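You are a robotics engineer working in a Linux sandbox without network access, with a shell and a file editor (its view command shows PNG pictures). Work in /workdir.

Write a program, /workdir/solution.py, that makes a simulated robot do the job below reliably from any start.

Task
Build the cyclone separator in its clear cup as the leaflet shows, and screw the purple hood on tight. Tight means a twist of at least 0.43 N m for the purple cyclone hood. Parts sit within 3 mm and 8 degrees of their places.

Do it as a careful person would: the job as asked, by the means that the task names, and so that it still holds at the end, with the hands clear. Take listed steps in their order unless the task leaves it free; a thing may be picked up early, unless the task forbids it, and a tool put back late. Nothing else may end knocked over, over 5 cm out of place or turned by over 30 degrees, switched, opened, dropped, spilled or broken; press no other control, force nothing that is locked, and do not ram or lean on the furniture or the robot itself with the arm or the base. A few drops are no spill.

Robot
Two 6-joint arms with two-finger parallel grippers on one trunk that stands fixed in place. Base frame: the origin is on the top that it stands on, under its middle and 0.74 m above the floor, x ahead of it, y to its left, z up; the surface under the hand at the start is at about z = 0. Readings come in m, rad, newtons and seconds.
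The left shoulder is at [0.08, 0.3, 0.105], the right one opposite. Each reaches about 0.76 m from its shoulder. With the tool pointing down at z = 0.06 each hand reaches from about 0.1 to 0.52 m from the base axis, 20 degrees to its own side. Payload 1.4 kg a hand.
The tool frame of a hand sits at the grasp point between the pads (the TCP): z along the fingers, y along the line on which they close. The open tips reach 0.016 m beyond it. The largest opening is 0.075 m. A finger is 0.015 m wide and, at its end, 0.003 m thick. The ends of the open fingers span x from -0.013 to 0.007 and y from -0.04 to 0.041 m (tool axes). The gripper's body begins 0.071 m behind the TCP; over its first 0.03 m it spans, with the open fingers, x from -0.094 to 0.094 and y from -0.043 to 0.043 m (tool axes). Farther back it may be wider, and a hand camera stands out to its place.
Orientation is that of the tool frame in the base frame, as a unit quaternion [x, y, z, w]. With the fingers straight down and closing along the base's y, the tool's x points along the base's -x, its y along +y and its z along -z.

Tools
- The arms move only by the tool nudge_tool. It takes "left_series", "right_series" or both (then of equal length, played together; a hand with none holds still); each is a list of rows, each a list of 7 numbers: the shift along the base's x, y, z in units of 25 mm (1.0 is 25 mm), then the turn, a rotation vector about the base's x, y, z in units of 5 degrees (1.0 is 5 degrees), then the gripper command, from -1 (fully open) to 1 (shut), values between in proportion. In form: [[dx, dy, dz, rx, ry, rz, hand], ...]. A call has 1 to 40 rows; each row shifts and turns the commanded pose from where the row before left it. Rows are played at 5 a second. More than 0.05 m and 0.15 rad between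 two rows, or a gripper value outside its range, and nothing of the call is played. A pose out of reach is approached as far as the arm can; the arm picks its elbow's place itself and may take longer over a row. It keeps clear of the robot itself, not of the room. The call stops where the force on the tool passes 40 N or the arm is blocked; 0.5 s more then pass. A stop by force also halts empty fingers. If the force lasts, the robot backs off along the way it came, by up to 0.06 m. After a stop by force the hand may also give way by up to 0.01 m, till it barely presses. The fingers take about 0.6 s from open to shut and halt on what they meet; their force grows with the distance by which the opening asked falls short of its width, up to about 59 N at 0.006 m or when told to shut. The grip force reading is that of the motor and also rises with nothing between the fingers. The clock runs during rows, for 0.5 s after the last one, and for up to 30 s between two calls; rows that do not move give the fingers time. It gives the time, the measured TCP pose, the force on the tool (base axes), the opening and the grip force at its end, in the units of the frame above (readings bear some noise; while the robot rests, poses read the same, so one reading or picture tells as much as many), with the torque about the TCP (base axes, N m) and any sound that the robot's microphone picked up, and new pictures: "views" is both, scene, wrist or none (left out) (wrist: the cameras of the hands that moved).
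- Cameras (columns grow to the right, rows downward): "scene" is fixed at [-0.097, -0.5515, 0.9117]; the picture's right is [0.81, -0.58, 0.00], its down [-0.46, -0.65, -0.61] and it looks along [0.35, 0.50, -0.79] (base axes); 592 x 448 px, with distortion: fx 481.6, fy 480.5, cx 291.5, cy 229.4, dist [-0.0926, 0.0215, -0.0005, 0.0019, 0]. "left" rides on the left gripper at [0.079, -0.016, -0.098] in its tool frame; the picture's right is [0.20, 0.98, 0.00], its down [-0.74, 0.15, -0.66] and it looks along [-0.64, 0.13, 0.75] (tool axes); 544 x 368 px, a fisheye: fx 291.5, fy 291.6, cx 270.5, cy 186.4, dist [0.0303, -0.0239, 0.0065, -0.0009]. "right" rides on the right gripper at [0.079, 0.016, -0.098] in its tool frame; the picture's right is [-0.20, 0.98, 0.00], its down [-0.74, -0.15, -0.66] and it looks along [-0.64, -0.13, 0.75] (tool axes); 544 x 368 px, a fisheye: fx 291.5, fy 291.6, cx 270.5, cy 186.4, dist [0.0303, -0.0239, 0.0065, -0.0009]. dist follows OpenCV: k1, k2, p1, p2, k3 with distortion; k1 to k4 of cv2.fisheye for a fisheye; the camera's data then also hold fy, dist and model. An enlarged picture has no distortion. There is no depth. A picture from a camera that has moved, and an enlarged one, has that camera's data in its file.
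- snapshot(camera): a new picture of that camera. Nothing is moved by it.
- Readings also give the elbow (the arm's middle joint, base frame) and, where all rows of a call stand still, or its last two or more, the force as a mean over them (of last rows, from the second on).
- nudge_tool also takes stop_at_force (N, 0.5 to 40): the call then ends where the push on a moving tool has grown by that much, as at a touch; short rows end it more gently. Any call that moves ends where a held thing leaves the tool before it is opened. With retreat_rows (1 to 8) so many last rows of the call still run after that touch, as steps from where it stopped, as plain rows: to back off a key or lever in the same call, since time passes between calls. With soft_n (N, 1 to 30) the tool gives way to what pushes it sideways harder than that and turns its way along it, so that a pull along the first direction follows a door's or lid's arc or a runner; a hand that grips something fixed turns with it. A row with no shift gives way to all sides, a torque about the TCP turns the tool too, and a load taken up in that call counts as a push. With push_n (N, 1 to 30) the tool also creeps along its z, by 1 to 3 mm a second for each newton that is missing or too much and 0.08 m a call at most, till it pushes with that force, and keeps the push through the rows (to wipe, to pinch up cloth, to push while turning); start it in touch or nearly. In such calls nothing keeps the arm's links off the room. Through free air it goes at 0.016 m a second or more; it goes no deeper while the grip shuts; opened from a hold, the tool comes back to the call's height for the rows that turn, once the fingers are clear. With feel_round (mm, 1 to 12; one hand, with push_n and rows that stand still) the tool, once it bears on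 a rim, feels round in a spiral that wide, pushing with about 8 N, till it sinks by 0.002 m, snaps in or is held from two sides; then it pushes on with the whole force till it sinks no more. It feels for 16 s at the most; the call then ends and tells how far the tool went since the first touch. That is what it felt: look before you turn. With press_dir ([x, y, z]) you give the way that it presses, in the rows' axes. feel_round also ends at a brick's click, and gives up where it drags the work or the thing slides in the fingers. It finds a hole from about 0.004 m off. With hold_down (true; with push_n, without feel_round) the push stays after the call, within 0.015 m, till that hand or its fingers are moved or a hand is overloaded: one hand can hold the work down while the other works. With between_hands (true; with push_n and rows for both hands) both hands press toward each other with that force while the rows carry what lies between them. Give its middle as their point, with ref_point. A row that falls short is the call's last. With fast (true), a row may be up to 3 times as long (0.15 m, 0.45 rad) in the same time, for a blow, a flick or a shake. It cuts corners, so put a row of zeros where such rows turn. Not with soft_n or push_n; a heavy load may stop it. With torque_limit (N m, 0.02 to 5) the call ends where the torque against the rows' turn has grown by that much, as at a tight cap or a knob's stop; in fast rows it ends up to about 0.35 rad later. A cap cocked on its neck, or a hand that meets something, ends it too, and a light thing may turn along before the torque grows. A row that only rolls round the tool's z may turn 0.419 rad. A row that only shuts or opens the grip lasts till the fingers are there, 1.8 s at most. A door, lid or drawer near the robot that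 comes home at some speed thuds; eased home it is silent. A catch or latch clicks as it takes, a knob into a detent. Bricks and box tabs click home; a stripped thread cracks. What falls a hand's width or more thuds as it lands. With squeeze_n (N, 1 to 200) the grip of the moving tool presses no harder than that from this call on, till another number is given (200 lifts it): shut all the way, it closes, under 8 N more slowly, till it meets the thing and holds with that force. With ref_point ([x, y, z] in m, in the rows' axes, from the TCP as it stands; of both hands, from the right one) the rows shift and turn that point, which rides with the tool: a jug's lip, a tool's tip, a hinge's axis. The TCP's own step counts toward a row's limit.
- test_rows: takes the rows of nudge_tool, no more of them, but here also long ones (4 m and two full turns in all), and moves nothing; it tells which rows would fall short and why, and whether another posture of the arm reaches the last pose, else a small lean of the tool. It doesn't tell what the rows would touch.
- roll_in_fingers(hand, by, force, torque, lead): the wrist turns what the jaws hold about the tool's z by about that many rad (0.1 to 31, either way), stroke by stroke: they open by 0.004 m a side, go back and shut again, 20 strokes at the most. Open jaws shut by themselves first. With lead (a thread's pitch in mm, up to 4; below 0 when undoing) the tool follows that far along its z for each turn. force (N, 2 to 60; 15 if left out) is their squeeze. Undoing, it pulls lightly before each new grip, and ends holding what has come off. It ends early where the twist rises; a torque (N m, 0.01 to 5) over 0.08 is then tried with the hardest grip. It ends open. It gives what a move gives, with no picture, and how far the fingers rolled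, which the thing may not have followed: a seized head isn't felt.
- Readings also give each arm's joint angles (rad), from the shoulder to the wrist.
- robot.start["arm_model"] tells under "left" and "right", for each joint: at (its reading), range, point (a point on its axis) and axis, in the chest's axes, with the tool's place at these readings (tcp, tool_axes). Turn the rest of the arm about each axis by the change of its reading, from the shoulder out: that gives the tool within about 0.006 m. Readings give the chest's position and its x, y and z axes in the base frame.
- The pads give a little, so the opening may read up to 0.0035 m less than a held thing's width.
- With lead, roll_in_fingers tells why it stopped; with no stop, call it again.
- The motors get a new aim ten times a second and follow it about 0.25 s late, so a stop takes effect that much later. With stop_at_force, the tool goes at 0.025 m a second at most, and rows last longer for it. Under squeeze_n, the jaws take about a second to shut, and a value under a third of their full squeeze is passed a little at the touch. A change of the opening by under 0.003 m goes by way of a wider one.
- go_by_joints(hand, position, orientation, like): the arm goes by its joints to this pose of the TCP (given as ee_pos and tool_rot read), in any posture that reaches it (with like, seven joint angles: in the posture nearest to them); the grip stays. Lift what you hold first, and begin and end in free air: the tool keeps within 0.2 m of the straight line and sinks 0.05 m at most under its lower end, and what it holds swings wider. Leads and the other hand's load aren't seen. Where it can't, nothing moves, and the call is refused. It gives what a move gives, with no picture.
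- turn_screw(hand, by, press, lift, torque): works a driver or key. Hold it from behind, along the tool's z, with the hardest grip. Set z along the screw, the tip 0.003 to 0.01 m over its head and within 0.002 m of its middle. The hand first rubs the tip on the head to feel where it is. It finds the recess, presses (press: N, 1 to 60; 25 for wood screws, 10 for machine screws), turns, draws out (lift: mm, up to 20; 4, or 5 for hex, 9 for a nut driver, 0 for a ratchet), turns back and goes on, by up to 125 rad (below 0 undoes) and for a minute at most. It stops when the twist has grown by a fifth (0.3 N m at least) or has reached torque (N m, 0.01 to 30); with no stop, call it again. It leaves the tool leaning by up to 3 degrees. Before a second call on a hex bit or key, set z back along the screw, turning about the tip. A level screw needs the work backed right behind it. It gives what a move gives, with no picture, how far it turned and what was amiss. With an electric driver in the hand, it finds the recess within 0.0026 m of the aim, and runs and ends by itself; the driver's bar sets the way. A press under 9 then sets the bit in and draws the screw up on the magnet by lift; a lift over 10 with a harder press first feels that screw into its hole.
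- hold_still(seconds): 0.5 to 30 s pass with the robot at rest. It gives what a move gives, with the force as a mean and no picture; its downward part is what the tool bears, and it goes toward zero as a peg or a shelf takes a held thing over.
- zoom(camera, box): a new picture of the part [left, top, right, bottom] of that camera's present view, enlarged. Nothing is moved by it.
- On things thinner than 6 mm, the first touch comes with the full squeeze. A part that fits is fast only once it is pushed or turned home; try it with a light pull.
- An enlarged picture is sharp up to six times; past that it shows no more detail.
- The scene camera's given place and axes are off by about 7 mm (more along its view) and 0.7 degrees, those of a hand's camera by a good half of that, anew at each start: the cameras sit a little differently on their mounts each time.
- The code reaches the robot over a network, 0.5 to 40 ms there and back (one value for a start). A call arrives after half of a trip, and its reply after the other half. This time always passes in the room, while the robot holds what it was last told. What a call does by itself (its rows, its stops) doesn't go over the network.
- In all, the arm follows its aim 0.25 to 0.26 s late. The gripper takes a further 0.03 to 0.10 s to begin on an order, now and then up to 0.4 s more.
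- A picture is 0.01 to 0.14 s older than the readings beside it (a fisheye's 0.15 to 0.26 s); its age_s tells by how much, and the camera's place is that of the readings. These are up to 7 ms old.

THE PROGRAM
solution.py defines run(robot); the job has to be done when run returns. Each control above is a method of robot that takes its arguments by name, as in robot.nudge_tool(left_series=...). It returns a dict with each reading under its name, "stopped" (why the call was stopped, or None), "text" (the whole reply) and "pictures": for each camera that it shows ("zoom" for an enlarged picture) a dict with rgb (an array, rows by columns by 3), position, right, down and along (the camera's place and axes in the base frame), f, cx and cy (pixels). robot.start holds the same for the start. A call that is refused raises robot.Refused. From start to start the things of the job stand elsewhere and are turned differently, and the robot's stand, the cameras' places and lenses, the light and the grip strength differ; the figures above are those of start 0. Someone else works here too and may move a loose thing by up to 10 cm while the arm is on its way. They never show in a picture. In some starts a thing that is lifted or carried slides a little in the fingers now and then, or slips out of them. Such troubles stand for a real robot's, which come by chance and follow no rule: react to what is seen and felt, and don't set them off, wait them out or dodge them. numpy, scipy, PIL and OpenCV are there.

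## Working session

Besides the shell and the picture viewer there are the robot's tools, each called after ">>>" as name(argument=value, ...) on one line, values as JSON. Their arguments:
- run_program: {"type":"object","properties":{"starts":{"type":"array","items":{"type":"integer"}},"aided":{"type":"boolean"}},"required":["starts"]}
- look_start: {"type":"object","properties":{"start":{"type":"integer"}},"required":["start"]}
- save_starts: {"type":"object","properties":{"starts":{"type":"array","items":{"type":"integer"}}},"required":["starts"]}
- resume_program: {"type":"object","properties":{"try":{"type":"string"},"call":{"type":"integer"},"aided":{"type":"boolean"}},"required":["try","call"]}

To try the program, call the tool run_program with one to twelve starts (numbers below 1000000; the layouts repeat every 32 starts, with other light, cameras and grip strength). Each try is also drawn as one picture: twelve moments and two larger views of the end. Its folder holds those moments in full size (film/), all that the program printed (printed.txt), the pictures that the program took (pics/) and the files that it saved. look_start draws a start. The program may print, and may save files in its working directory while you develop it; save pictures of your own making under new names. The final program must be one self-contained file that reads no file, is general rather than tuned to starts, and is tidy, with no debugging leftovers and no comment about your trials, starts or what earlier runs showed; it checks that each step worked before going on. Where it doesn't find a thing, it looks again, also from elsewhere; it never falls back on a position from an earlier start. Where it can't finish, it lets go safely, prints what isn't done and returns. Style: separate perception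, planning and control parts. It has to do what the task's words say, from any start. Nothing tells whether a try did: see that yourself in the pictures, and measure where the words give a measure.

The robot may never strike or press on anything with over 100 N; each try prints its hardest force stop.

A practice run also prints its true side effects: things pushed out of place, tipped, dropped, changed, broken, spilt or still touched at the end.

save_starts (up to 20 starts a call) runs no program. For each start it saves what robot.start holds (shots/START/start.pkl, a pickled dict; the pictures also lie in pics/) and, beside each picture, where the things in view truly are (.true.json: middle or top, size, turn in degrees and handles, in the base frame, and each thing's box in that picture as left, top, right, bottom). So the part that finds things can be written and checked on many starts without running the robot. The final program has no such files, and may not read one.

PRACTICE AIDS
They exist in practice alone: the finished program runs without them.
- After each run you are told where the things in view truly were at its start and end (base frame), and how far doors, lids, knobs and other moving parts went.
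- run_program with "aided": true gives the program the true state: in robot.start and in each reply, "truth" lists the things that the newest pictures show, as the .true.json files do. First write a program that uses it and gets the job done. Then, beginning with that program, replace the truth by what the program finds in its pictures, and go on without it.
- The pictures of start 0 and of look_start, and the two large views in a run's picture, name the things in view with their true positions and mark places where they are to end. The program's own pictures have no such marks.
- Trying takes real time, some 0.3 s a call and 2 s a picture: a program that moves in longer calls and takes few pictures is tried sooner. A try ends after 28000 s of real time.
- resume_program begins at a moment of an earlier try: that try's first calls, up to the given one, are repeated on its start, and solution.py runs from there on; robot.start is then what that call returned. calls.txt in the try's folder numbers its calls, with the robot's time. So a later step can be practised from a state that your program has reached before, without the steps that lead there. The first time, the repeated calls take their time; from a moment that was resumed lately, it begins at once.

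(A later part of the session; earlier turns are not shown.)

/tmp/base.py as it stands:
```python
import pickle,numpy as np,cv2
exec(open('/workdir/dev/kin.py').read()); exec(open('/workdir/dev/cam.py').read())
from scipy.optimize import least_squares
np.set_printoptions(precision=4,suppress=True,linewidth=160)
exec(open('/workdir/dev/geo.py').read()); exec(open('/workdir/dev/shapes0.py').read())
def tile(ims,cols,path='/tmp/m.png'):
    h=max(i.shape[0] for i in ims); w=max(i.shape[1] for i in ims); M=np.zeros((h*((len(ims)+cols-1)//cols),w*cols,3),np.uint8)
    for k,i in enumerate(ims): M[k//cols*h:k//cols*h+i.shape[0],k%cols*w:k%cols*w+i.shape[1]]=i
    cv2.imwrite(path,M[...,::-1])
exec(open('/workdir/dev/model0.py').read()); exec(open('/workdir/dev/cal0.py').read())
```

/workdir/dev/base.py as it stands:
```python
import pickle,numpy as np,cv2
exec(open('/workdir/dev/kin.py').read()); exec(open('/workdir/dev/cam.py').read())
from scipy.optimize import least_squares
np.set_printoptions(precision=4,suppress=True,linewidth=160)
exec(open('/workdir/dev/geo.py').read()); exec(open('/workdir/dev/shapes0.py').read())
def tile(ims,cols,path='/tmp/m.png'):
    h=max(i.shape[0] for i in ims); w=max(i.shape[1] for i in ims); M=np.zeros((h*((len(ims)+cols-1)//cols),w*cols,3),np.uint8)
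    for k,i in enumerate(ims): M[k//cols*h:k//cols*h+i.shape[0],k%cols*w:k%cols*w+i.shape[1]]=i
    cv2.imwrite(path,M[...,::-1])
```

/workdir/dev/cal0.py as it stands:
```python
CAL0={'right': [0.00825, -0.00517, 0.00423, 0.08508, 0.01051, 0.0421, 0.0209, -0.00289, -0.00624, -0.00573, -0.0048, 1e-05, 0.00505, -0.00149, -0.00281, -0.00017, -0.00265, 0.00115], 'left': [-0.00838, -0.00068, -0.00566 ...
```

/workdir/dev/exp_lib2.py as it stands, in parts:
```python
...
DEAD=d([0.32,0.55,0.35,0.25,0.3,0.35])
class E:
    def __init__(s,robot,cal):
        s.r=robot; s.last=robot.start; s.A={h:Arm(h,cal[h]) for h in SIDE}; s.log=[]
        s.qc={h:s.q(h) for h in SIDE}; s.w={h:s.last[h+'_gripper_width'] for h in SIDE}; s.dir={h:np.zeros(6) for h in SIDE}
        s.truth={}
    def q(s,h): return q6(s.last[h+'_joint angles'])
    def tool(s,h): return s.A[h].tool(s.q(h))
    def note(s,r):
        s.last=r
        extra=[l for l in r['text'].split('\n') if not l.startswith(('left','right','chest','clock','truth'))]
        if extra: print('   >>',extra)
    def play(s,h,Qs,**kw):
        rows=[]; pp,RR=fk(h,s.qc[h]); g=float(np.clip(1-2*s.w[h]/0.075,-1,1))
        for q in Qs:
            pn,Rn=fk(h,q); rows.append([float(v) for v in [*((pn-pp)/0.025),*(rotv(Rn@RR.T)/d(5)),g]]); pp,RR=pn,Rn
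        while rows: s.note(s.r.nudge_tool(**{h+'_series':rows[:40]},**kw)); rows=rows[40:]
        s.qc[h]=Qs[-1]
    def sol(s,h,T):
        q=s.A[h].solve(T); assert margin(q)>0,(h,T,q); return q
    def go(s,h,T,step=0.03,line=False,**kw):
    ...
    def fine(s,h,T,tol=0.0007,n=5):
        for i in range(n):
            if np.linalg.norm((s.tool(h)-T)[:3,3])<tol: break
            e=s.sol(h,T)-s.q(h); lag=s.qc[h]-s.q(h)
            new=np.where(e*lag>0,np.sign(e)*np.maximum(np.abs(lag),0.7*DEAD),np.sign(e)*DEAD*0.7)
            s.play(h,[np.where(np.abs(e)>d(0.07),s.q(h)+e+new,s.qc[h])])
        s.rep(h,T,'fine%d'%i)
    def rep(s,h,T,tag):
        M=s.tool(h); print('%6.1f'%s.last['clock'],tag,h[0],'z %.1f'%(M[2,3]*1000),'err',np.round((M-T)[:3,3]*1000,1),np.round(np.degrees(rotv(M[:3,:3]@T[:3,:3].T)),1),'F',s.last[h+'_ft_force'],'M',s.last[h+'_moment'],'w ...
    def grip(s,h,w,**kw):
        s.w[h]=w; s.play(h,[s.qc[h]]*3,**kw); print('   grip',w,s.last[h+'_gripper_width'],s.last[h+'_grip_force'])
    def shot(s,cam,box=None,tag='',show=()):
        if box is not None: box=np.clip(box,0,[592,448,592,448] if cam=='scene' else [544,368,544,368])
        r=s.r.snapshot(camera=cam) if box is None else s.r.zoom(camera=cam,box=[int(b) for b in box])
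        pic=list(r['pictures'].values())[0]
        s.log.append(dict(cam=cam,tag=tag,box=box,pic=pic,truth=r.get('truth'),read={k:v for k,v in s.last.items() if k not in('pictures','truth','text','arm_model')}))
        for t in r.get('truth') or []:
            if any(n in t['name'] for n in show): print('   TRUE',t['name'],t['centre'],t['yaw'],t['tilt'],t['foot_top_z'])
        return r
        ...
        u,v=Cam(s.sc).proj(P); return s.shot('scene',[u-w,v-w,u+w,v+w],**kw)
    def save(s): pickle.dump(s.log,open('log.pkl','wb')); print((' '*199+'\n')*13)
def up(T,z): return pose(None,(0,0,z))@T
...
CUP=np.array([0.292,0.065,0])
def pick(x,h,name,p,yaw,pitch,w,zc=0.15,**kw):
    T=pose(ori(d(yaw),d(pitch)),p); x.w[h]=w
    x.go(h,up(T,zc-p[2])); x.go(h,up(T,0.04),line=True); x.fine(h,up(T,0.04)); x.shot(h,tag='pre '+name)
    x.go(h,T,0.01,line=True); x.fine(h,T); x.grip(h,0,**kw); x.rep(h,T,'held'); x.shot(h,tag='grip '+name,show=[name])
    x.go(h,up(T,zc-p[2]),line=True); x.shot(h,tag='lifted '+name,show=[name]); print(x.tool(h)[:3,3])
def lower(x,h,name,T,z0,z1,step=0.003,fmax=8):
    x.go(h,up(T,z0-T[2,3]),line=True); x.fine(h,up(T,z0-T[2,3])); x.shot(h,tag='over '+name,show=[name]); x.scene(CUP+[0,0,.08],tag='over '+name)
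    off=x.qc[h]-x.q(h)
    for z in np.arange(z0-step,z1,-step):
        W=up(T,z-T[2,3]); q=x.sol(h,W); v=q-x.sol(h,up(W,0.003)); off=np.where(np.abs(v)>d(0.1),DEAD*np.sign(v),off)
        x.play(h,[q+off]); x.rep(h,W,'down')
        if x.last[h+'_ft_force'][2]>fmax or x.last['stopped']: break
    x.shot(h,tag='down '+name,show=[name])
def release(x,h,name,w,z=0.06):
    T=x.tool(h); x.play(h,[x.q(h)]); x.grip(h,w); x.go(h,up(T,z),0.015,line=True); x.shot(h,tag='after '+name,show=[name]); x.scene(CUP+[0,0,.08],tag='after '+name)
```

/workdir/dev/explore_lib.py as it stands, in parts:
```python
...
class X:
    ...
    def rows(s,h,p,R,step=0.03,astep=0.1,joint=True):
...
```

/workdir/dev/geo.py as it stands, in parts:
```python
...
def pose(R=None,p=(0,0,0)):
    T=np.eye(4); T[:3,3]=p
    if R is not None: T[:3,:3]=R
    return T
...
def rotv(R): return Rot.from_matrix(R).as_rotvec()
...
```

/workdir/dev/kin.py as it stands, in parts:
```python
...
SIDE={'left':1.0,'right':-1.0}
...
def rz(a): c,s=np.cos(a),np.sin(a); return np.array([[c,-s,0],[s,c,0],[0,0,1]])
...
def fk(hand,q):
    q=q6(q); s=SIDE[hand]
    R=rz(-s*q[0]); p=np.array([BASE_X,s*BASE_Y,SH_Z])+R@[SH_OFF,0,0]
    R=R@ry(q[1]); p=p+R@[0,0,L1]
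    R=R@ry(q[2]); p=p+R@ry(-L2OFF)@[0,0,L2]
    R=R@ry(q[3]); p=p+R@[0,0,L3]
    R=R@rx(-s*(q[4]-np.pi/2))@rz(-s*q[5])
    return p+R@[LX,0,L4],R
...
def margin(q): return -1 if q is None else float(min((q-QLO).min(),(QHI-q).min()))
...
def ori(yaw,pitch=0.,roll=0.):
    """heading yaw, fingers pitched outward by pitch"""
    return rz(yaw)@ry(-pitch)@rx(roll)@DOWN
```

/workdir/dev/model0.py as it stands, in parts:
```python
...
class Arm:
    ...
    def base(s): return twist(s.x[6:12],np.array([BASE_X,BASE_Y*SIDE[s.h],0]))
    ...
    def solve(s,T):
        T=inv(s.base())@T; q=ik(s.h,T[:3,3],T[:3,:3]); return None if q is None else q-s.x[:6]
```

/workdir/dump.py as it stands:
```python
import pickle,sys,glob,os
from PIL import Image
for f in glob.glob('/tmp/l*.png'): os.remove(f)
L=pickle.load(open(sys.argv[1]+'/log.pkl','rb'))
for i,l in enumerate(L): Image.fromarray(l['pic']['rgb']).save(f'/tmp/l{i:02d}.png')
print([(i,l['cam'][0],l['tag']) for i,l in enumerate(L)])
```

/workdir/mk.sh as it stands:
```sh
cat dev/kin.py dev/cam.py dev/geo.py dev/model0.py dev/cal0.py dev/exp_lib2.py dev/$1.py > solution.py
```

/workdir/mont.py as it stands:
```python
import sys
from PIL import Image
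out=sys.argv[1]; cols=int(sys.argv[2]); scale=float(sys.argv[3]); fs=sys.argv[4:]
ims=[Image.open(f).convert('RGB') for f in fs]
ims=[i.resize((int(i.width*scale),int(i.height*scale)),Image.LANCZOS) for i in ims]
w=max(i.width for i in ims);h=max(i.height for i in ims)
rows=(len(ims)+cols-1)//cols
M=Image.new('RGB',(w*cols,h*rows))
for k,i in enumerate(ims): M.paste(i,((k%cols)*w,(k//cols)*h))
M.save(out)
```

View /tmp/m.png

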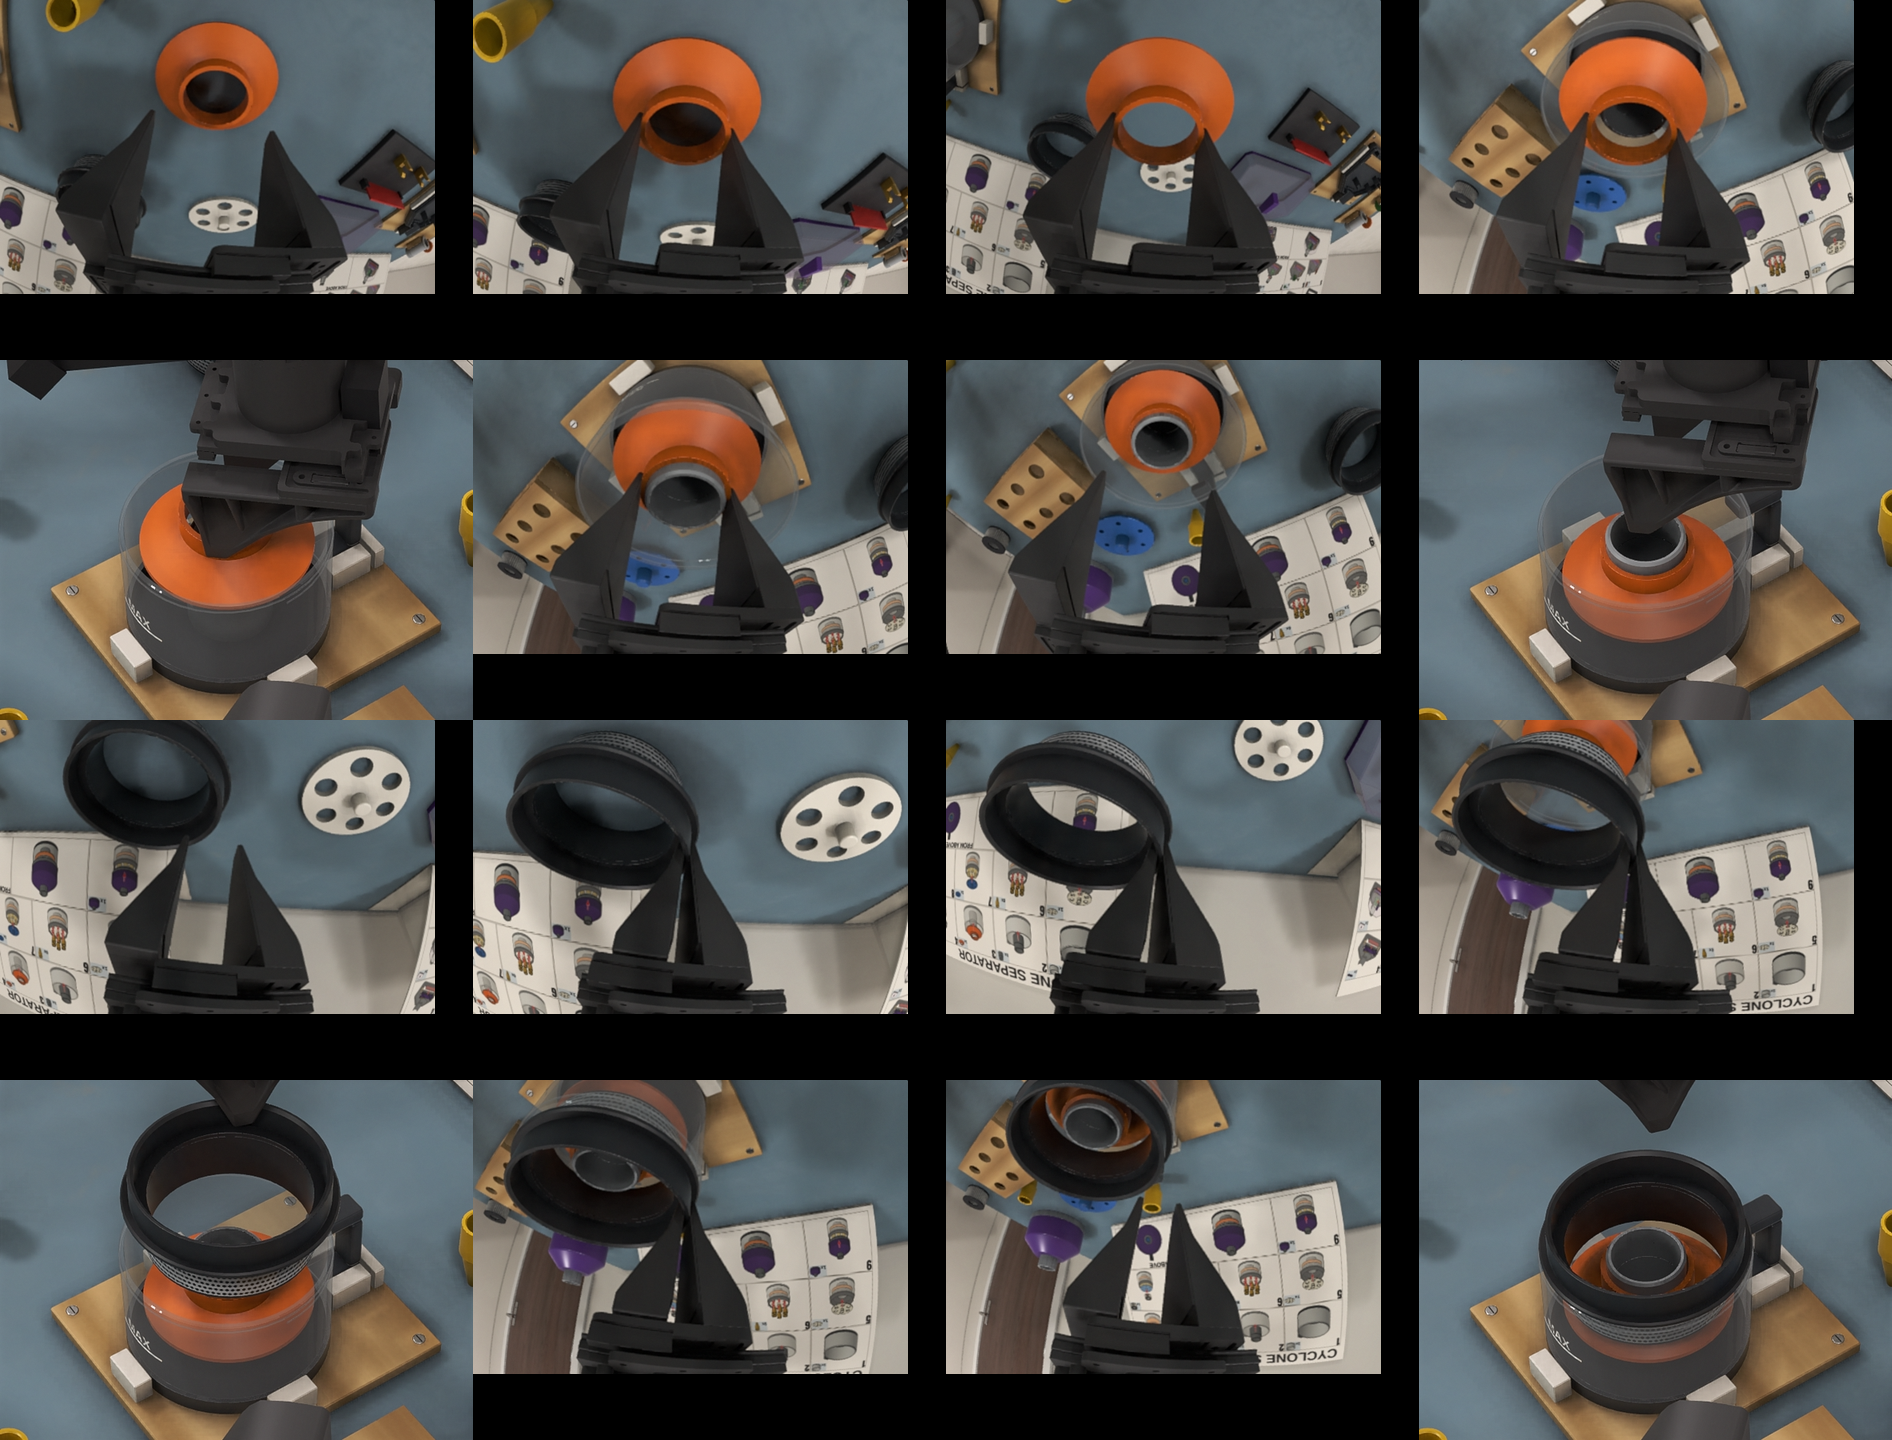

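View /workdir/start0/pics/000_scene.png

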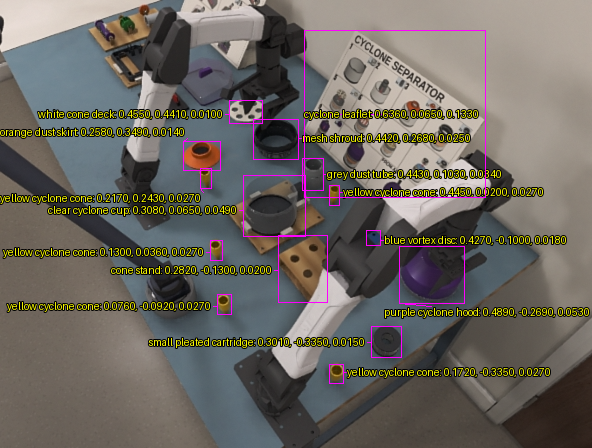

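```bash
cd /workdir && cat runs/011_start0/calls.txt | tail -5 | cut -c1-200; cat > /tmp/chk.py <<'E'
exec(open('/tmp/base.py').read())
d=np.radians
def head(h,p): return np.degrees(np.arctan2(p[1]-0.3*SIDE[h],p[0]-0.06))
for h,p in [('left',(0.217,0.243)),('left',(0.13,0.036)),('left',(0.445,0.02)),('right',(0.346,-0.145)),('right',(0.076,-0.092)),('right',(0.172,-0.335)),('right',(0.427,-0.1)),('right',(0.301,-0.335)),('right',(0.489,-0.269)),('left',(0.292,0.065)),('right',(0.292,0.065)),('left',(0.455,0.441))]:
    A=Arm(h,CAL0[h]); print(h,p,round(head(h,p)))
    for pitch in (15,25,35):
        for z in (0.058,0.2,0.26):
            ok=[y for y in range(-150,151,15) if margin(A.solve(pose(ori(d(head(h,p)+y),d(pitch)),(*p,z))))>0.03]
            print('  p',pitch,'z',z,(ok[0],ok[-1],len(ok)) if ok else None,end=';')
        print()
E
python3 /tmp/chk.py
```

```text
147 126.1 s nudge_tool
148 127.5 s nudge_tool
149 129.0 s nudge_tool
150 129.0 s snapshot
151 129.0 s zoom
left (0.217, 0.243) -20
  p 15 z 0.058 (-105, 105, 15);  p 15 z 0.2 (-30, 30, 5);  p 15 z 0.26 None;
  p 25 z 0.058 (-90, 105, 14);  p 25 z 0.2 (-45, 45, 7);  p 25 z 0.26 None;
  p 35 z 0.058 (-90, 90, 13);  p 35 z 0.2 (-45, 45, 7);  p 35 z 0.26 (-15, 15, 3);
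left (0.13, 0.036) -75
  p 15 z 0.058 (-105, 105, 15);  p 15 z 0.2 (-60, 45, 8);  p 15 z 0.26 None;
  p 25 z 0.058 (-105, 105, 15);  p 25 z 0.2 (-60, 60, 9);  p 25 z 0.26 (-30, 30, 5);
  p 35 z 0.058 (-90, 90, 13);  p 35 z 0.2 (-60, 60, 9);  p 35 z 0.26 (-45, 45, 7);
left (0.445, 0.02) -36
  p 15 z 0.058 (-90, 90, 13);  p 15 z 0.2 None;  p 15 z 0.26 None;
  p 25 z 0.058 (-90, 90, 13);  p 25 z 0.2 None;  p 25 z 0.26 None;
  p 35 z 0.058 (-75, 75, 11);  p 35 z 0.2 (-45, 45, 7);  p 35 z 0.26 None;
right (0.346, -0.145) 28
  p 15 z 0.058 (-105, 105, 15);  p 15 z 0.2 (-60, 60, 9);  p 15 z 0.26 None;
  p 25 z 0.058 (-105, 105, 15);  p 25 z 0.2 (-60, 75, 10);  p 25 z 0.26 (-30, 30, 5);
  p 35 z 0.058 (-90, 90, 13);  p 35 z 0.2 (-60, 75, 10);  p 35 z 0.26 (-45, 45, 7);
right (0.076, -0.092) 86
  p 15 z 0.058 (-105, 105, 15);  p 15 z 0.2 (-60, 60, 9);  p 15 z 0.26 None;
  p 25 z 0.058 (-90, 105, 14);  p 25 z 0.2 (-60, 75, 10);  p 25 z 0.26 (-15, 30, 4);
  p 35 z 0.058 (-90, 90, 13);  p 35 z 0.2 (-60, 60, 9);  p 35 z 0.26 (-30, 45, 6);
right (0.172, -0.335) -17
  p 15 z 0.058 (-120, 105, 16);  p 15 z 0.2 None;  p 15 z 0.26 None;
  p 25 z 0.058 (-90, 90, 13);  p 25 z 0.2 (-15, 15, 3);  p 25 z 0.26 None;
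  p 35 z 0.058 (-75, 60, 10);  p 35 z 0.2 (-15, 15, 3);  p 35 z 0.26 None;
right (0.427, -0.1) 29
  p 15 z 0.058 (-105, 105, 15);  p 15 z 0.2 (-15, 15, 3);  p 15 z 0.26 None;
  p 25 z 0.058 (-105, 105, 15);  p 25 z 0.2 (-45, 60, 8);  p 25 z 0.26 None;
  p 35 z 0.058 (-90, 90, 13);  p 35 z 0.2 (-60, 60, 9);  p 35 z 0.26 (-45, 45, 7);
right (0.301, -0.335) -8
  p 15 z 0.058 (-105, 105, 15);  p 15 z 0.2 (-60, 60, 9);  p 15 z 0.26 None;
  p 25 z 0.058 (-105, 90, 14);  p 25 z 0.2 (-60, 60, 9);  p 25 z 0.26 (-30, 30, 5);
  p 35 z 0.058 (-90, 90, 13);  p 35 z 0.2 (-60, 60, 9);  p 35 z 0.26 (-45, 45, 7);
right (0.489, -0.269) 4
  p 15 z 0.058 (-105, 105, 15);  p 15 z 0.2 None;  p 15 z 0.26 None;
  p 25 z 0.058 (-105, 105, 15);  p 25 z 0.2 (-45, 45, 7);  p 25 z 0.26 None;
  p 35 z 0.058 (-105, 90, 14);  p 35 z 0.2 (-60, 60, 9);  p 35 z 0.26 (-30, 45, 6);
left (0.292, 0.065) -45
  p 15 z 0.058 (-105, 105, 15);  p 15 z 0.2 (-45, 45, 7);  p 15 z 0.26 None;
  p 25 z 0.058 (-105, 105, 15);  p 25 z 0.2 (-60, 60, 9);  p 25 z 0.26 (-15, 15, 3);
  p 35 z 0.058 (-90, 90, 13);  p 35 z 0.2 (-60, 60, 9);  p 35 z 0.26 (-45, 45, 7);
right (0.292, 0.065) 58
  p 15 z 0.058 (-105, 105, 15);  p 15 z 0.2 None;  p 15 z 0.26 None;
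  p 25 z 0.058 (-105, 105, 15);  p 25 z 0.2 (-45, 45, 7);  p 25 z 0.26 None;
  p 35 z 0.058 (-90, 90, 13);  p 35 z 0.2 (-60, 60, 9);  p 35 z 0.26 (-30, 30, 5);
left (0.455, 0.441) 20
  p 15 z 0.058 (-105, 105, 15);  p 15 z 0.2 None;  p 15 z 0.26 None;
  p 25 z 0.058 (-105, 105, 15);  p 25 z 0.2 (-45, 45, 7);  p 25 z 0.26 None;
  p 35 z 0.058 (-90, 90, 13);  p 35 z 0.2 (-60, 60, 9);  p 35 z 0.26 (-30, 30, 5);
```

```bash
cd /workdir && python3 - <<'E'
s=open('dev/exp_lib2.py').read()
s=s.replace("""        while rows: s.note(s.r.nudge_tool(**{h+'_series':rows[:40]},**kw)); rows=rows[40:]
        s.qc[h]=Qs[-1]""","""        q0=s.q(h); qc0=s.qc[h]
        while rows: s.note(s.r.nudge_tool(**{h+'_series':rows[:40]},**kw)); rows=rows[40:]
        s.qc[h]=Qs[-1]; s.moves.append((h,q0,qc0,np.array(Qs),s.q(h),s.last[h+'_ft_force'],s.last[h+'_gripper_width'],s.last['stopped']))
    def reset(s,h):
        s.note(s.r.go_by_joints(hand=h,position=list(s.last[h+'_ee_pos']),orientation=list(s.last[h+'_tool_rot'])) if 0 else s.last)
    def absolute(s,h,T):
        q=s.sol(h,T); p,R=fk(h,q); s.note(s.r.go_by_joints(hand=h,position=[float(v) for v in p],orientation=[float(v) for v in Rot.from_matrix(R).as_quat()])); s.qc[h]=q
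        print('abs lag',np.round(np.degrees(q-s.q(h)),2),s.last['clock'])
    def ok(s,h,T):
        q=s.A[h].solve(T)
        if margin(q)<0.02: return False
        pp,RR=fk(h,s.qc[h]); pn,Rn=fk(h,q)
        t=s.r.test_rows(**{h+'_series':[[float(v) for v in [*((pn-pp)/0.025),*(rotv(Rn@RR.T)/d(5)),0]]]})['text']
        if 'every row is in reach' not in t: print('NOT OK',t[:300])
        return 'every row is in reach' in t""")
s=s.replace("s.truth={}","s.truth={}; s.moves=[]")
s=s.replace("pickle.dump(s.log,open('log.pkl','wb'));","pickle.dump(s.log,open('log.pkl','wb')); pickle.dump(s.moves,open('moves.pkl','wb'));")
s=s.replace("""    def rep(s,h,T,tag):""","""    def fine(s,h,T,tol=0.0007,n=4):
        sg=np.where(s.qc[h]>=s.q(h),1.,-1.); lag=DEAD*sg; errs=[]
        for i in range(n):
            errs.append(round(np.linalg.norm((s.tool(h)-T)[:3,3])*1000,1))
            if errs[-1]<tol*1000: break
            t=s.sol(h,T); e=t-s.q(h); m=np.abs(e)>d(np.array([.06,.06,.06,.1,.1,.2]))
            if i: lag=np.where(was,lag+0.8*e,lag)
            back=np.where(m,t-sg*(DEAD+d(0.5)),s.qc[h]); end=np.where(m,t+lag,s.qc[h]); was=m
            s.play(h,[back,back,(back+end)/2,end])
        s.rep(h,T,'fine%s'%errs)
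    def rep(s,h,T,tag):""")
s=s.replace("def rep(s,h,T,tag):\n        M=s.tool(h);","def rep(s,h,T,tag):\n        if tag=='go' and not s.last['stopped'] and np.linalg.norm((s.tool(h)-T)[:3,3])<0.005: return\n        M=s.tool(h);")
open('dev/exp_lib2.py','w').write(s)
E
cat > dev/e7.py <<'E'
def head(h,p): return np.degrees(np.arctan2(p[1]-0.3*SIDE[h],p[0]-0.06))
def script(x,robot):
    h='left'
    x.absolute(h,pose(ori(d(-30),d(22)),(0.33,0.2,0.18)))
    pick(x,h,'deck',(0.455,0.441,0.022),15,22,0.04,zc=0.17)
    T=pose(ori(d(-37),d(22)),CUP+[0,0,0.17]); x.go(h,T)
    lower(x,h,'deck',T,0.14,0.10,step=0.004,fmax=8); release(x,h,'deck',0.03,0.05)
    for p,dy,pitch,a in [((0.445,0.02),0,33,-90),((0.13,0.036),0,25,-150),((0.217,0.243),70,25,-30)]:
        y=head(h,p)+dy; x.ok(h,pose(ori(d(y),d(pitch)),(*p,0.058)))
        x.go(h,pose(ori(d(head(h,p)),d(pitch)),(*p,0.19)))
        pick(x,h,'cone',(*p,0.058),y,pitch,0.045,zc=0.16,squeeze_n=15)
        x.go(h,pose(ori(d(head(h,p)),d(pitch)),(*p,0.195)))
        T=pose(ori(d(-45),d(pitch)),CUP+[0,0,0.195]+rz(d(a))@[0.035,0,0]); x.go(h,T)
        lower(x,h,'cone',T,0.17,0.115,step=0.008,fmax=6); release(x,h,'cone',0.03,0.05)
        x.go(h,pose(ori(d(-45),d(25)),CUP+[0,0,0.19]))
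E
sed -i "s/print('   TRUE',t\['name'\]/np.linalg.norm(np.array(t['centre'][:2])-s.tool(cam)[:2,3])<0.07 and print('   TRUE',t['name']/" dev/exp_lib2.py && sh mk.sh e7 && python3 -c "import solution"
```

```text
(no output)
```

>>> resume_program(try="runs/011_start0", call=149, aided=true)

```text
start 0: the program ran to its end; ended at 185 s after 53 calls; force stops 0; side effects: cy deck is still touched; cy cone5 is still touched; picture: runs/012_start0/film.png
truly, at the start (base frame, m): grey dust tube middle [0.443, 0.103, 0.034], turned 120.0 degrees; orange dust skirt middle [0.258, 0.349, 0.014], turned 76.0 degrees; mesh shroud middle [0.442, 0.268, 0.025], turned 62.0 degrees; white cone deck middle [0.455, 0.441, 0.01], turned 142.0 degrees; yellow cyclone cone middle [0.076, -0.092, 0.027], turned 170.0 degrees; yellow cyclone cone middle [0.217, 0.243, 0.027], turned 12.0 degrees; yellow cyclone cone middle [0.13, 0.036, 0.027], turned -100.0 degrees; yellow cyclone cone middle [0.346, -0.145, 0.027], turned 173.0 degrees; yellow cyclone cone middle [0.172, -0.335, 0.027], turned -73.0 degrees; yellow cyclone cone middle [0.445, 0.02, 0.027], turned 63.0 degrees; blue vortex disc middle [0.427, -0.1, 0.018], turned -90.0 degrees; small pleated cartridge middle [0.301, -0.335, 0.015], turned 140.0 degrees; purple cyclone hood middle [0.489, -0.269, 0.053], turned -121.0 degrees; cone stand middle [0.282, -0.13, 0.02], turned -90.0 degrees; clear cyclone cup middle [0.308, 0.065, 0.049], turned -90.0 degrees; cyclone leaflet middle [0.636, 0.065, 0.133], turned -90.0 degrees
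truly, at the end (base frame, m): grey dust tube middle [0.293, 0.064, 0.048], turned 115.0 degrees; orange dust skirt middle [0.293, 0.064, 0.059], turned 20.0 degrees; mesh shroud middle [0.293, 0.065, 0.084], turned 31.0 degrees; white cone deck middle [0.293, 0.065, 0.102], turned 86.0 degrees; yellow cyclone cone middle [0.076, -0.092, 0.027], turned 170.0 degrees; yellow cyclone cone middle [0.217, 0.243, 0.027], turned 12.0 degrees; yellow cyclone cone middle [0.13, 0.036, 0.027], turned -100.0 degrees; yellow cyclone cone middle [0.346, -0.145, 0.027], turned 173.0 degrees; yellow cyclone cone middle [0.172, -0.335, 0.027], turned -73.0 degrees; yellow cyclone cone middle [0.445, 0.018, 0.027], turned 69.0 degrees; blue vortex disc middle [0.427, -0.1, 0.018], turned -90.0 degrees; small pleated cartridge middle [0.301, -0.335, 0.015], turned 140.0 degrees; purple cyclone hood middle [0.489, -0.269, 0.053], turned -121.0 degrees; clear cyclone cup middle [0.308, 0.065, 0.049], turned -90.0 degrees; cyclone leaflet middle [0.636, 0.065, 0.133], turned -90.0 degrees; cone stand middle [0.282, -0.13, 0.02], turned -90.0 degrees
```

```bash
cd /workdir && grep -v '^ *$' runs/012_start0/printed.txt | cut -c1-220; python3 dump.py runs/012_start0
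```

```text
abs lag [-0.05 -0.33 -0.81  0.51 -0.38 -0.16] 129.4
 139.3 fine[np.float64(1.0), np.float64(0.9), np.float64(0.7), np.float64(2.2)] l z 62.3 err [ 0.4 -1.1  0.3] [ 0.   0.1 -0. ] F [1.0, 0.3, 0.7] M [-0.01, 0.03, -0.03] w 0.0403 0.1 
 146.6 fine[np.float64(1.9), np.float64(2.4), np.float64(2.2), np.float64(1.8)] l z 23.1 err [0.5 0.6 1.1] [ 0.  -0.3  0.2] F [-0.9, -1.4, 1.6] M [0.07, 0.02, 0.01] w 0.0401 0.1 
   grip 0 0.0146 59.4
 148.1 held l z 23.5 err [0.  2.4 1.5] [ 0.3 -0.2  0.7] F [-1.1, -1.0, 2.8] M [-0.07, -0.06, -0.05] w 0.0146 59.4 
   TRUE white cone deck [0.456, 0.44, 0.01] 142.0 0 [0.0, 0.02]
   TRUE white cone deck [0.456, 0.441, 0.154] 142.0 0 [0.144, 0.165]
[0.45352996 0.44206644 0.16795171]
 154.6 fine[np.float64(0.3)] l z 139.9 err [-0.1  0.3 -0.1] [0.2 0.4 0.1] F [-0.1, -0.1, 0.5] M [0.03, 0.01, 0.01] w 0.0146 59.3 
   TRUE white cone deck [0.291, 0.063, 0.127] 89.0 1 [0.116, 0.138]
 155.4 down l z 137.3 err [0.  0.2 1.3] [0.2 0.4 0.1] F [0.8, -1.1, -0.1] M [0.0, 0.02, -0.04] w 0.0146 58.9 
 156.1 down l z 133.4 err [-0.2  0.1  1.4] [ 0.2  0.2 -0. ] F [1.6, -0.9, 1.0] M [-0.01, 0.04, -0.03] w 0.0146 58.5 
 156.9 down l z 130.2 err [ 0.2 -0.6  2.2] [ 0.1 -0.1 -0.1] F [1.3, -2.3, 0.7] M [0.02, 0.06, -0.02] w 0.0146 58.7 
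 157.6 down l z 126.1 err [ 1.8 -0.1  2.1] [-0.1 -0.3  0.1] F [0.2, -1.5, 1.7] M [0.01, 0.07, 0.02] w 0.0146 58.7 
 158.3 down l z 122.1 err [ 0.8 -1.1  2.1] [-0.1 -0.3 -0.1] F [1.7, -2.7, 1.3] M [0.02, 0.01, -0.02] w 0.0146 59.0 
 159.1 down l z 120.7 err [ 2.4 -1.8  4.7] [-0.4 -0.6  0. ] F [0.4, -0.8, 3.0] M [-0.06, -0.06, -0.01] w 0.0146 59.1 
 159.8 down l z 119.8 err [ 1.9 -1.7  7.8] [-0.6 -0.9 -0. ] F [0.1, 0.3, 5.3] M [-0.17, -0.06, -0.02] w 0.0146 58.7 
 160.5 down l z 119.0 err [ 2.5 -1.8 11. ] [-1.2 -1.3  0. ] F [-0.9, -1.0, 4.6] M [-0.16, -0.11, -0.01] w 0.0146 58.6 
 161.3 down l z 118.8 err [ 2.6 -2.  14.8] [-1.6 -1.7  0. ] F [-0.8, 0.1, 6.5] M [-0.27, -0.09, 0.01] w 0.0146 59.5 
   TRUE white cone deck [0.295, 0.061, 0.106] 89.0 2 [0.093, 0.119]
   grip 0.03 0.0303 0.0
   TRUE white cone deck [0.294, 0.062, 0.104] 89.0 4 [0.089, 0.12]
 174.8 fine[np.float64(2.4), np.float64(2.9), np.float64(1.7), np.float64(1.9)] l z 99.4 err [-0.7 -1.1  1.4] [-0.1 -0.1 -0.2] F [0.6, 0.3, 0.8] M [-0.02, 0.02, 0.03] w 0.0453 0.0 
 176.5 go l z 67.9 err [-0.2 -1.3  9.9] [-0.4 -0.3 -0.3] F [-0.1, -1.5, 10.1] M [0.73, 1.1, 0.08] w 0.0453 0.1 
 181.9 fine[np.float64(10.0), np.float64(10.2), np.float64(10.3), np.float64(10.9)] l z 67.8 err [-0.8 -1.1  9.8] [-0.6 -0.6 -0.2] F [1.1, 0.4, 17.9] M [1.11, 1.93, -0.07] w 0.0453 0.2 
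   grip 0 0.0224 14.4
 184.6 held l z 67.6 err [-1.2 -0.9  9.6] [-0.6 -0.5 -0.2] F [0.0, 1.0, 15.2] M [1.01, 1.71, -0.03] w 0.0224 14.4 
   TRUE yellow cyclone cone [0.445, 0.018, 0.027] 69.0 1 [0.0, 0.054]
[2]),line=True); x.shot(h,tag='lifted '+name,show=[name]); print(x.tool(h)[:3,3])
    ~~~~^^^^^^^^^^^^^^^^^^^^^^^^^^^
  File "solution.py", line 273, in go
    s.play(h,out+[out[-1]]*(n>2),**kw); s.rep(h,T,'go')
    ~~~~~~^^^^^^^^^^^^^^^^^^^^^^^^^^^^
  File "solution.py", line 248, in play
    while rows: s.note(s.r.nudge_tool(**{h+'_series':rows[:40]},**kw)); rows=rows[40:]
                       ~~~~~~~~~~~~~~^^^^^^^^^^^^^^^^^^^^^^^^^^^^^^^^
    return self._answer()
           ~~~~~~~~~~~~^^
Refused: row 1 steps farther than a row can; nothing moved
[(0, 'l', 'pre deck'), (1, 'l', 'grip deck'), (2, 'l', 'lifted deck'), (3, 'l', 'over deck'), (4, 's', 'over deck'), (5, 'l', 'down deck'), (6, 'l', 'after deck'), (7, 's', 'after deck'), (8, 'l', 'pre cone'), (9, 'l', 'grip cone')]
```

```bash
cd /workdir && python3 mont.py /tmp/m.png 4 0.8 /tmp/l0[0-9].png; python3 - <<'E'
import pickle,numpy as np
np.set_printoptions(precision=2,suppress=True,linewidth=200,sign=' ',floatmode='fixed')
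M=pickle.load(open('runs/012_start0/moves.pkl','rb'))
for h,q0,qc0,Q,q1,F,w,st in M:
    print(len(Q),'dcmd',np.degrees(Q[-1]-qc0),'dq',np.degrees(q1-q0),'lag',np.degrees(Q[-1]-q1))
E
```

```text
11 dcmd [-40.16  29.70 -31.30   1.98   2.68   4.97] dq [-40.28  28.02 -30.54   2.06   1.95   4.13] lag [ 0.07  1.36 -1.57  0.43  0.35  0.68]
6 dcmd [  0.63  -1.25  27.19 -25.75   0.04  -0.01] dq [  0.29  -0.63  25.50 -25.15   0.06   0.29] lag [ 0.41  0.74  0.13 -0.16  0.34  0.38]
4 dcmd [ 0.00  0.00  0.00  0.00  0.00  0.00] dq [ 0.23 -0.11  0.11 -0.34  0.23  0.29] lag [ 0.18  0.85  0.01  0.18  0.11  0.09]
4 dcmd [-0.11  0.24 -0.27  0.00 -0.05 -0.00] dq [-0.11  0.40 -0.40  0.34 -0.23 -0.11] lag [ 0.19  0.69  0.14 -0.16  0.29  0.21]
4 dcmd [ 0.00 -0.08  0.05  0.00  0.00  0.00] dq [ 0.00  0.00 -0.11 -0.23 -0.06  0.00] lag [ 0.19  0.61  0.31  0.07  0.34  0.21]
4 dcmd [ 0.00 -0.08  0.14  0.07  0.00  0.00] dq [ 0.17  0.00 -0.06  0.57  0.17  0.00] lag [ 0.01  0.54  0.51 -0.43  0.17  0.21]
6 dcmd [-0.20  2.05  6.44 -8.57 -0.13 -0.15] dq [-0.06  1.83  6.47 -8.48  0.00 -0.06] lag [-0.13  0.75  0.47 -0.52  0.04  0.12]
4 dcmd [-0.33 -0.00  0.00  0.00  0.13  0.00] dq [ 0.00  0.00  0.11 -0.52 -0.11  0.06] lag [-0.46  0.75  0.36 -0.01  0.29  0.06]
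4 dcmd [-0.11  0.16  0.00  0.19  0.00  0.00] dq [-0.11  0.00  0.00  0.00 -0.06  0.11] lag [-0.46  0.92  0.36  0.19  0.34 -0.05]
4 dcmd [ 0.00  0.16  0.00  0.19  0.00  0.14] dq [ 0.00  0.00  0.00  0.11  0.00 -0.11] lag [-0.46  1.08  0.36  0.27  0.34  0.20]
4 dcmd [ 0.00  0.16  0.00  0.10  0.00  0.00] dq [-0.11  0.00  0.11 -0.11  0.00  0.00] lag [-0.35  1.25  0.24  0.48  0.34  0.20]
3 dcmd [ 0.00  0.00  0.00  0.00  0.00  0.00] dq [-0.11  0.00 -0.11  0.11  0.40  0.23] lag [-0.23  1.25  0.36  0.37 -0.06 -0.03]
7 dcmd [  0.22  -1.38 -33.55  33.75  -0.35  -0.36] dq [  0.11  -1.09 -31.80  33.23   0.00   0.00] lag [-0.13  0.95 -1.40  0.89 -0.41 -0.38]
15 dcmd [ 66.76 -21.32  25.08  -4.85   5.00  13.83] dq [ 66.52 -19.94  23.72  -3.72   4.07  13.41] lag [ 0.12 -0.42 -0.04 -0.23  0.52  0.04]
2 dcmd [-0.58 -0.85  7.76 -6.91  0.02 -0.64] dq [-0.23 -0.40  6.99 -6.42  0.11 -0.23] lag [-0.23 -0.87  0.73 -0.72  0.43 -0.37]
1 dcmd [ 0.10 -0.37  0.96 -0.91  0.13 -0.01] dq [ 0.00  0.00  0.57 -0.57  0.00  0.00] lag [-0.13 -1.24  1.12 -1.06  0.56 -0.39]
1 dcmd [ 0.01 -0.04  0.95 -0.91  0.00  0.01] dq [ 0.11 -0.17  1.09 -1.03  0.11  0.00] lag [-0.24 -1.11  0.98 -0.94  0.45 -0.38]
1 dcmd [ 0.01 -0.02  0.93 -0.91  0.00  0.01] dq [ 0.11 -0.11  0.92 -1.09  0.17  0.00] lag [-0.34 -1.02  0.99 -0.76  0.28 -0.37]
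1 dcmd [ 0.01 -0.01  0.92 -0.91  0.00  0.01] dq [-0.23 -0.11  1.09 -1.26  0.00 -0.11] lag [-0.11 -0.91  0.83 -0.41  0.29 -0.25]
1 dcmd [ 0.01  0.00  0.91 -0.91  0.00  0.01] dq [ 0.23  0.00  0.92 -0.92  0.00  0.11] lag [-0.33 -0.91  0.81 -0.40  0.29 -0.36]
1 dcmd [ 0.01  0.02  0.89 -0.91  0.00  0.01] dq [-0.11  0.00  0.40 -0.80  0.00  0.00] lag [-0.20 -0.89  1.30 -0.50  0.29 -0.35]
1 dcmd [ 0.01  0.03  0.88 -0.91  0.00  0.01] dq [ 0.11 -0.40  0.69 -0.63  0.11  0.00] lag [-0.31 -0.46  1.49 -0.78  0.18 -0.34]
1 dcmd [ 0.01  0.04  0.86 -0.91  0.00  0.01] dq [-0.11 -0.57  0.92 -1.09 -0.11  0.00] lag [-0.19  0.16  1.44 -0.60  0.30 -0.33]
1 dcmd [ 0.01  0.06  0.85 -0.91  0.00  0.01] dq [ 0.00 -0.40  0.57 -0.69  0.00  0.00] lag [-0.18  0.61  1.72 -0.82  0.30 -0.32]
1 dcmd [ 0.18 -0.61 -1.72  0.82 -0.30  0.32] dq [ 0.00  0.00 -0.06  0.11  0.00  0.00] lag [ 0.00  0.00  0.06 -0.11  0.00  0.00]
3 dcmd [ 0.00  0.00  0.00  0.00  0.00  0.00] dq [ 0.00  0.00  0.00  0.00 -0.11  0.00] lag [ 0.00  0.00  0.06 -0.11  0.11  0.00]
5 dcmd [ -0.11   1.37 -12.58  11.66   0.07  -0.10] dq [ -0.17   0.92 -12.15  11.29   0.00  -0.11] lag [ 0.06  0.45 -0.38  0.26  0.19  0.01]
8 dcmd [-10.39  26.27 -35.29   0.14  -3.76  -8.76] dq [-10.20  26.59 -35.70   0.52  -3.09  -8.59] lag [-0.13  0.13  0.02 -0.12 -0.49 -0.15]
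2 dcmd [ 0.68 -3.35 11.10 -8.65  0.02  0.74] dq [ 0.40 -2.01 10.31 -8.02 -0.17  0.52] lag [ 0.15 -1.21  0.81 -0.75 -0.29  0.07]
4 dcmd [ -0.08  -0.99  15.57 -14.58   0.06  -0.63] dq [ -0.11  -1.20  15.70 -14.61   0.00  -0.11] lag [ 0.18 -1.00  0.68 -0.72 -0.23 -0.44]
4 dcmd [ 0.00 -0.00  0.00  0.00  0.00  0.00] dq [ 0.11  0.00  0.11 -0.17  0.00 -0.06] lag [ 0.06 -1.00  0.56 -0.55 -0.23 -0.39]
4 dcmd [ 0.17 -0.36  0.17 -0.24  0.00  0.00] dq [-0.11 -0.17  0.11 -0.34  0.00 -0.23] lag [ 0.35 -1.19  0.62 -0.45 -0.23 -0.16]
4 dcmd [ 0.00 -0.22  0.08  0.00  0.00  0.00] dq [ 0.17 -0.63  0.40 -0.29  0.00 -0.11] lag [ 0.18 -0.78  0.30 -0.16 -0.23 -0.04]
4 dcmd [ 0.02  0.28 -0.24  0.04  0.00  0.00] dq [ 0.00  0.23 -0.40  0.40  0.00  0.23] lag [ 0.20 -0.73  0.46 -0.53 -0.23 -0.27]
6 dcmd [-0.08  2.65  7.37 -8.42  0.09  0.13] dq [-0.06  0.69  6.36 -7.39 -0.23  0.00] lag [ 0.18  1.23  1.47 -1.56  0.08 -0.14]
4 dcmd [ 0.00  0.00  0.00  0.00  0.53  0.00] dq [ 0.17  0.00  0.00  0.00  0.11  0.00] lag [ 0.00  1.23  1.47 -1.56  0.50 -0.14]
4 dcmd [ 0.12  0.55  0.90 -1.05  0.16  0.00] dq [ 0.00 -0.29  0.52 -0.57  0.00  0.00] lag [ 0.12  2.06  1.85 -2.03  0.66 -0.14]
4 dcmd [-0.16  0.77  0.48 -0.59  0.16  0.00] dq [-0.11 -0.11  0.11 -0.23 -0.17  0.11] lag [ 0.08  2.95  2.22 -2.39  1.00 -0.26]
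4 dcmd [-0.07  0.87  0.39 -0.40  0.30  0.00] dq [ 0.00  0.00  0.11  0.11  0.17  0.00] lag [ 0.01  3.82  2.49 -2.90  1.12 -0.26]
3 dcmd [ 0.00  0.00  0.00  0.00  0.00  0.00] dq [ 0.00  0.00  0.00  0.11  0.00  0.06] lag [ 0.01  3.82  2.49 -3.02  1.12 -0.32]
```

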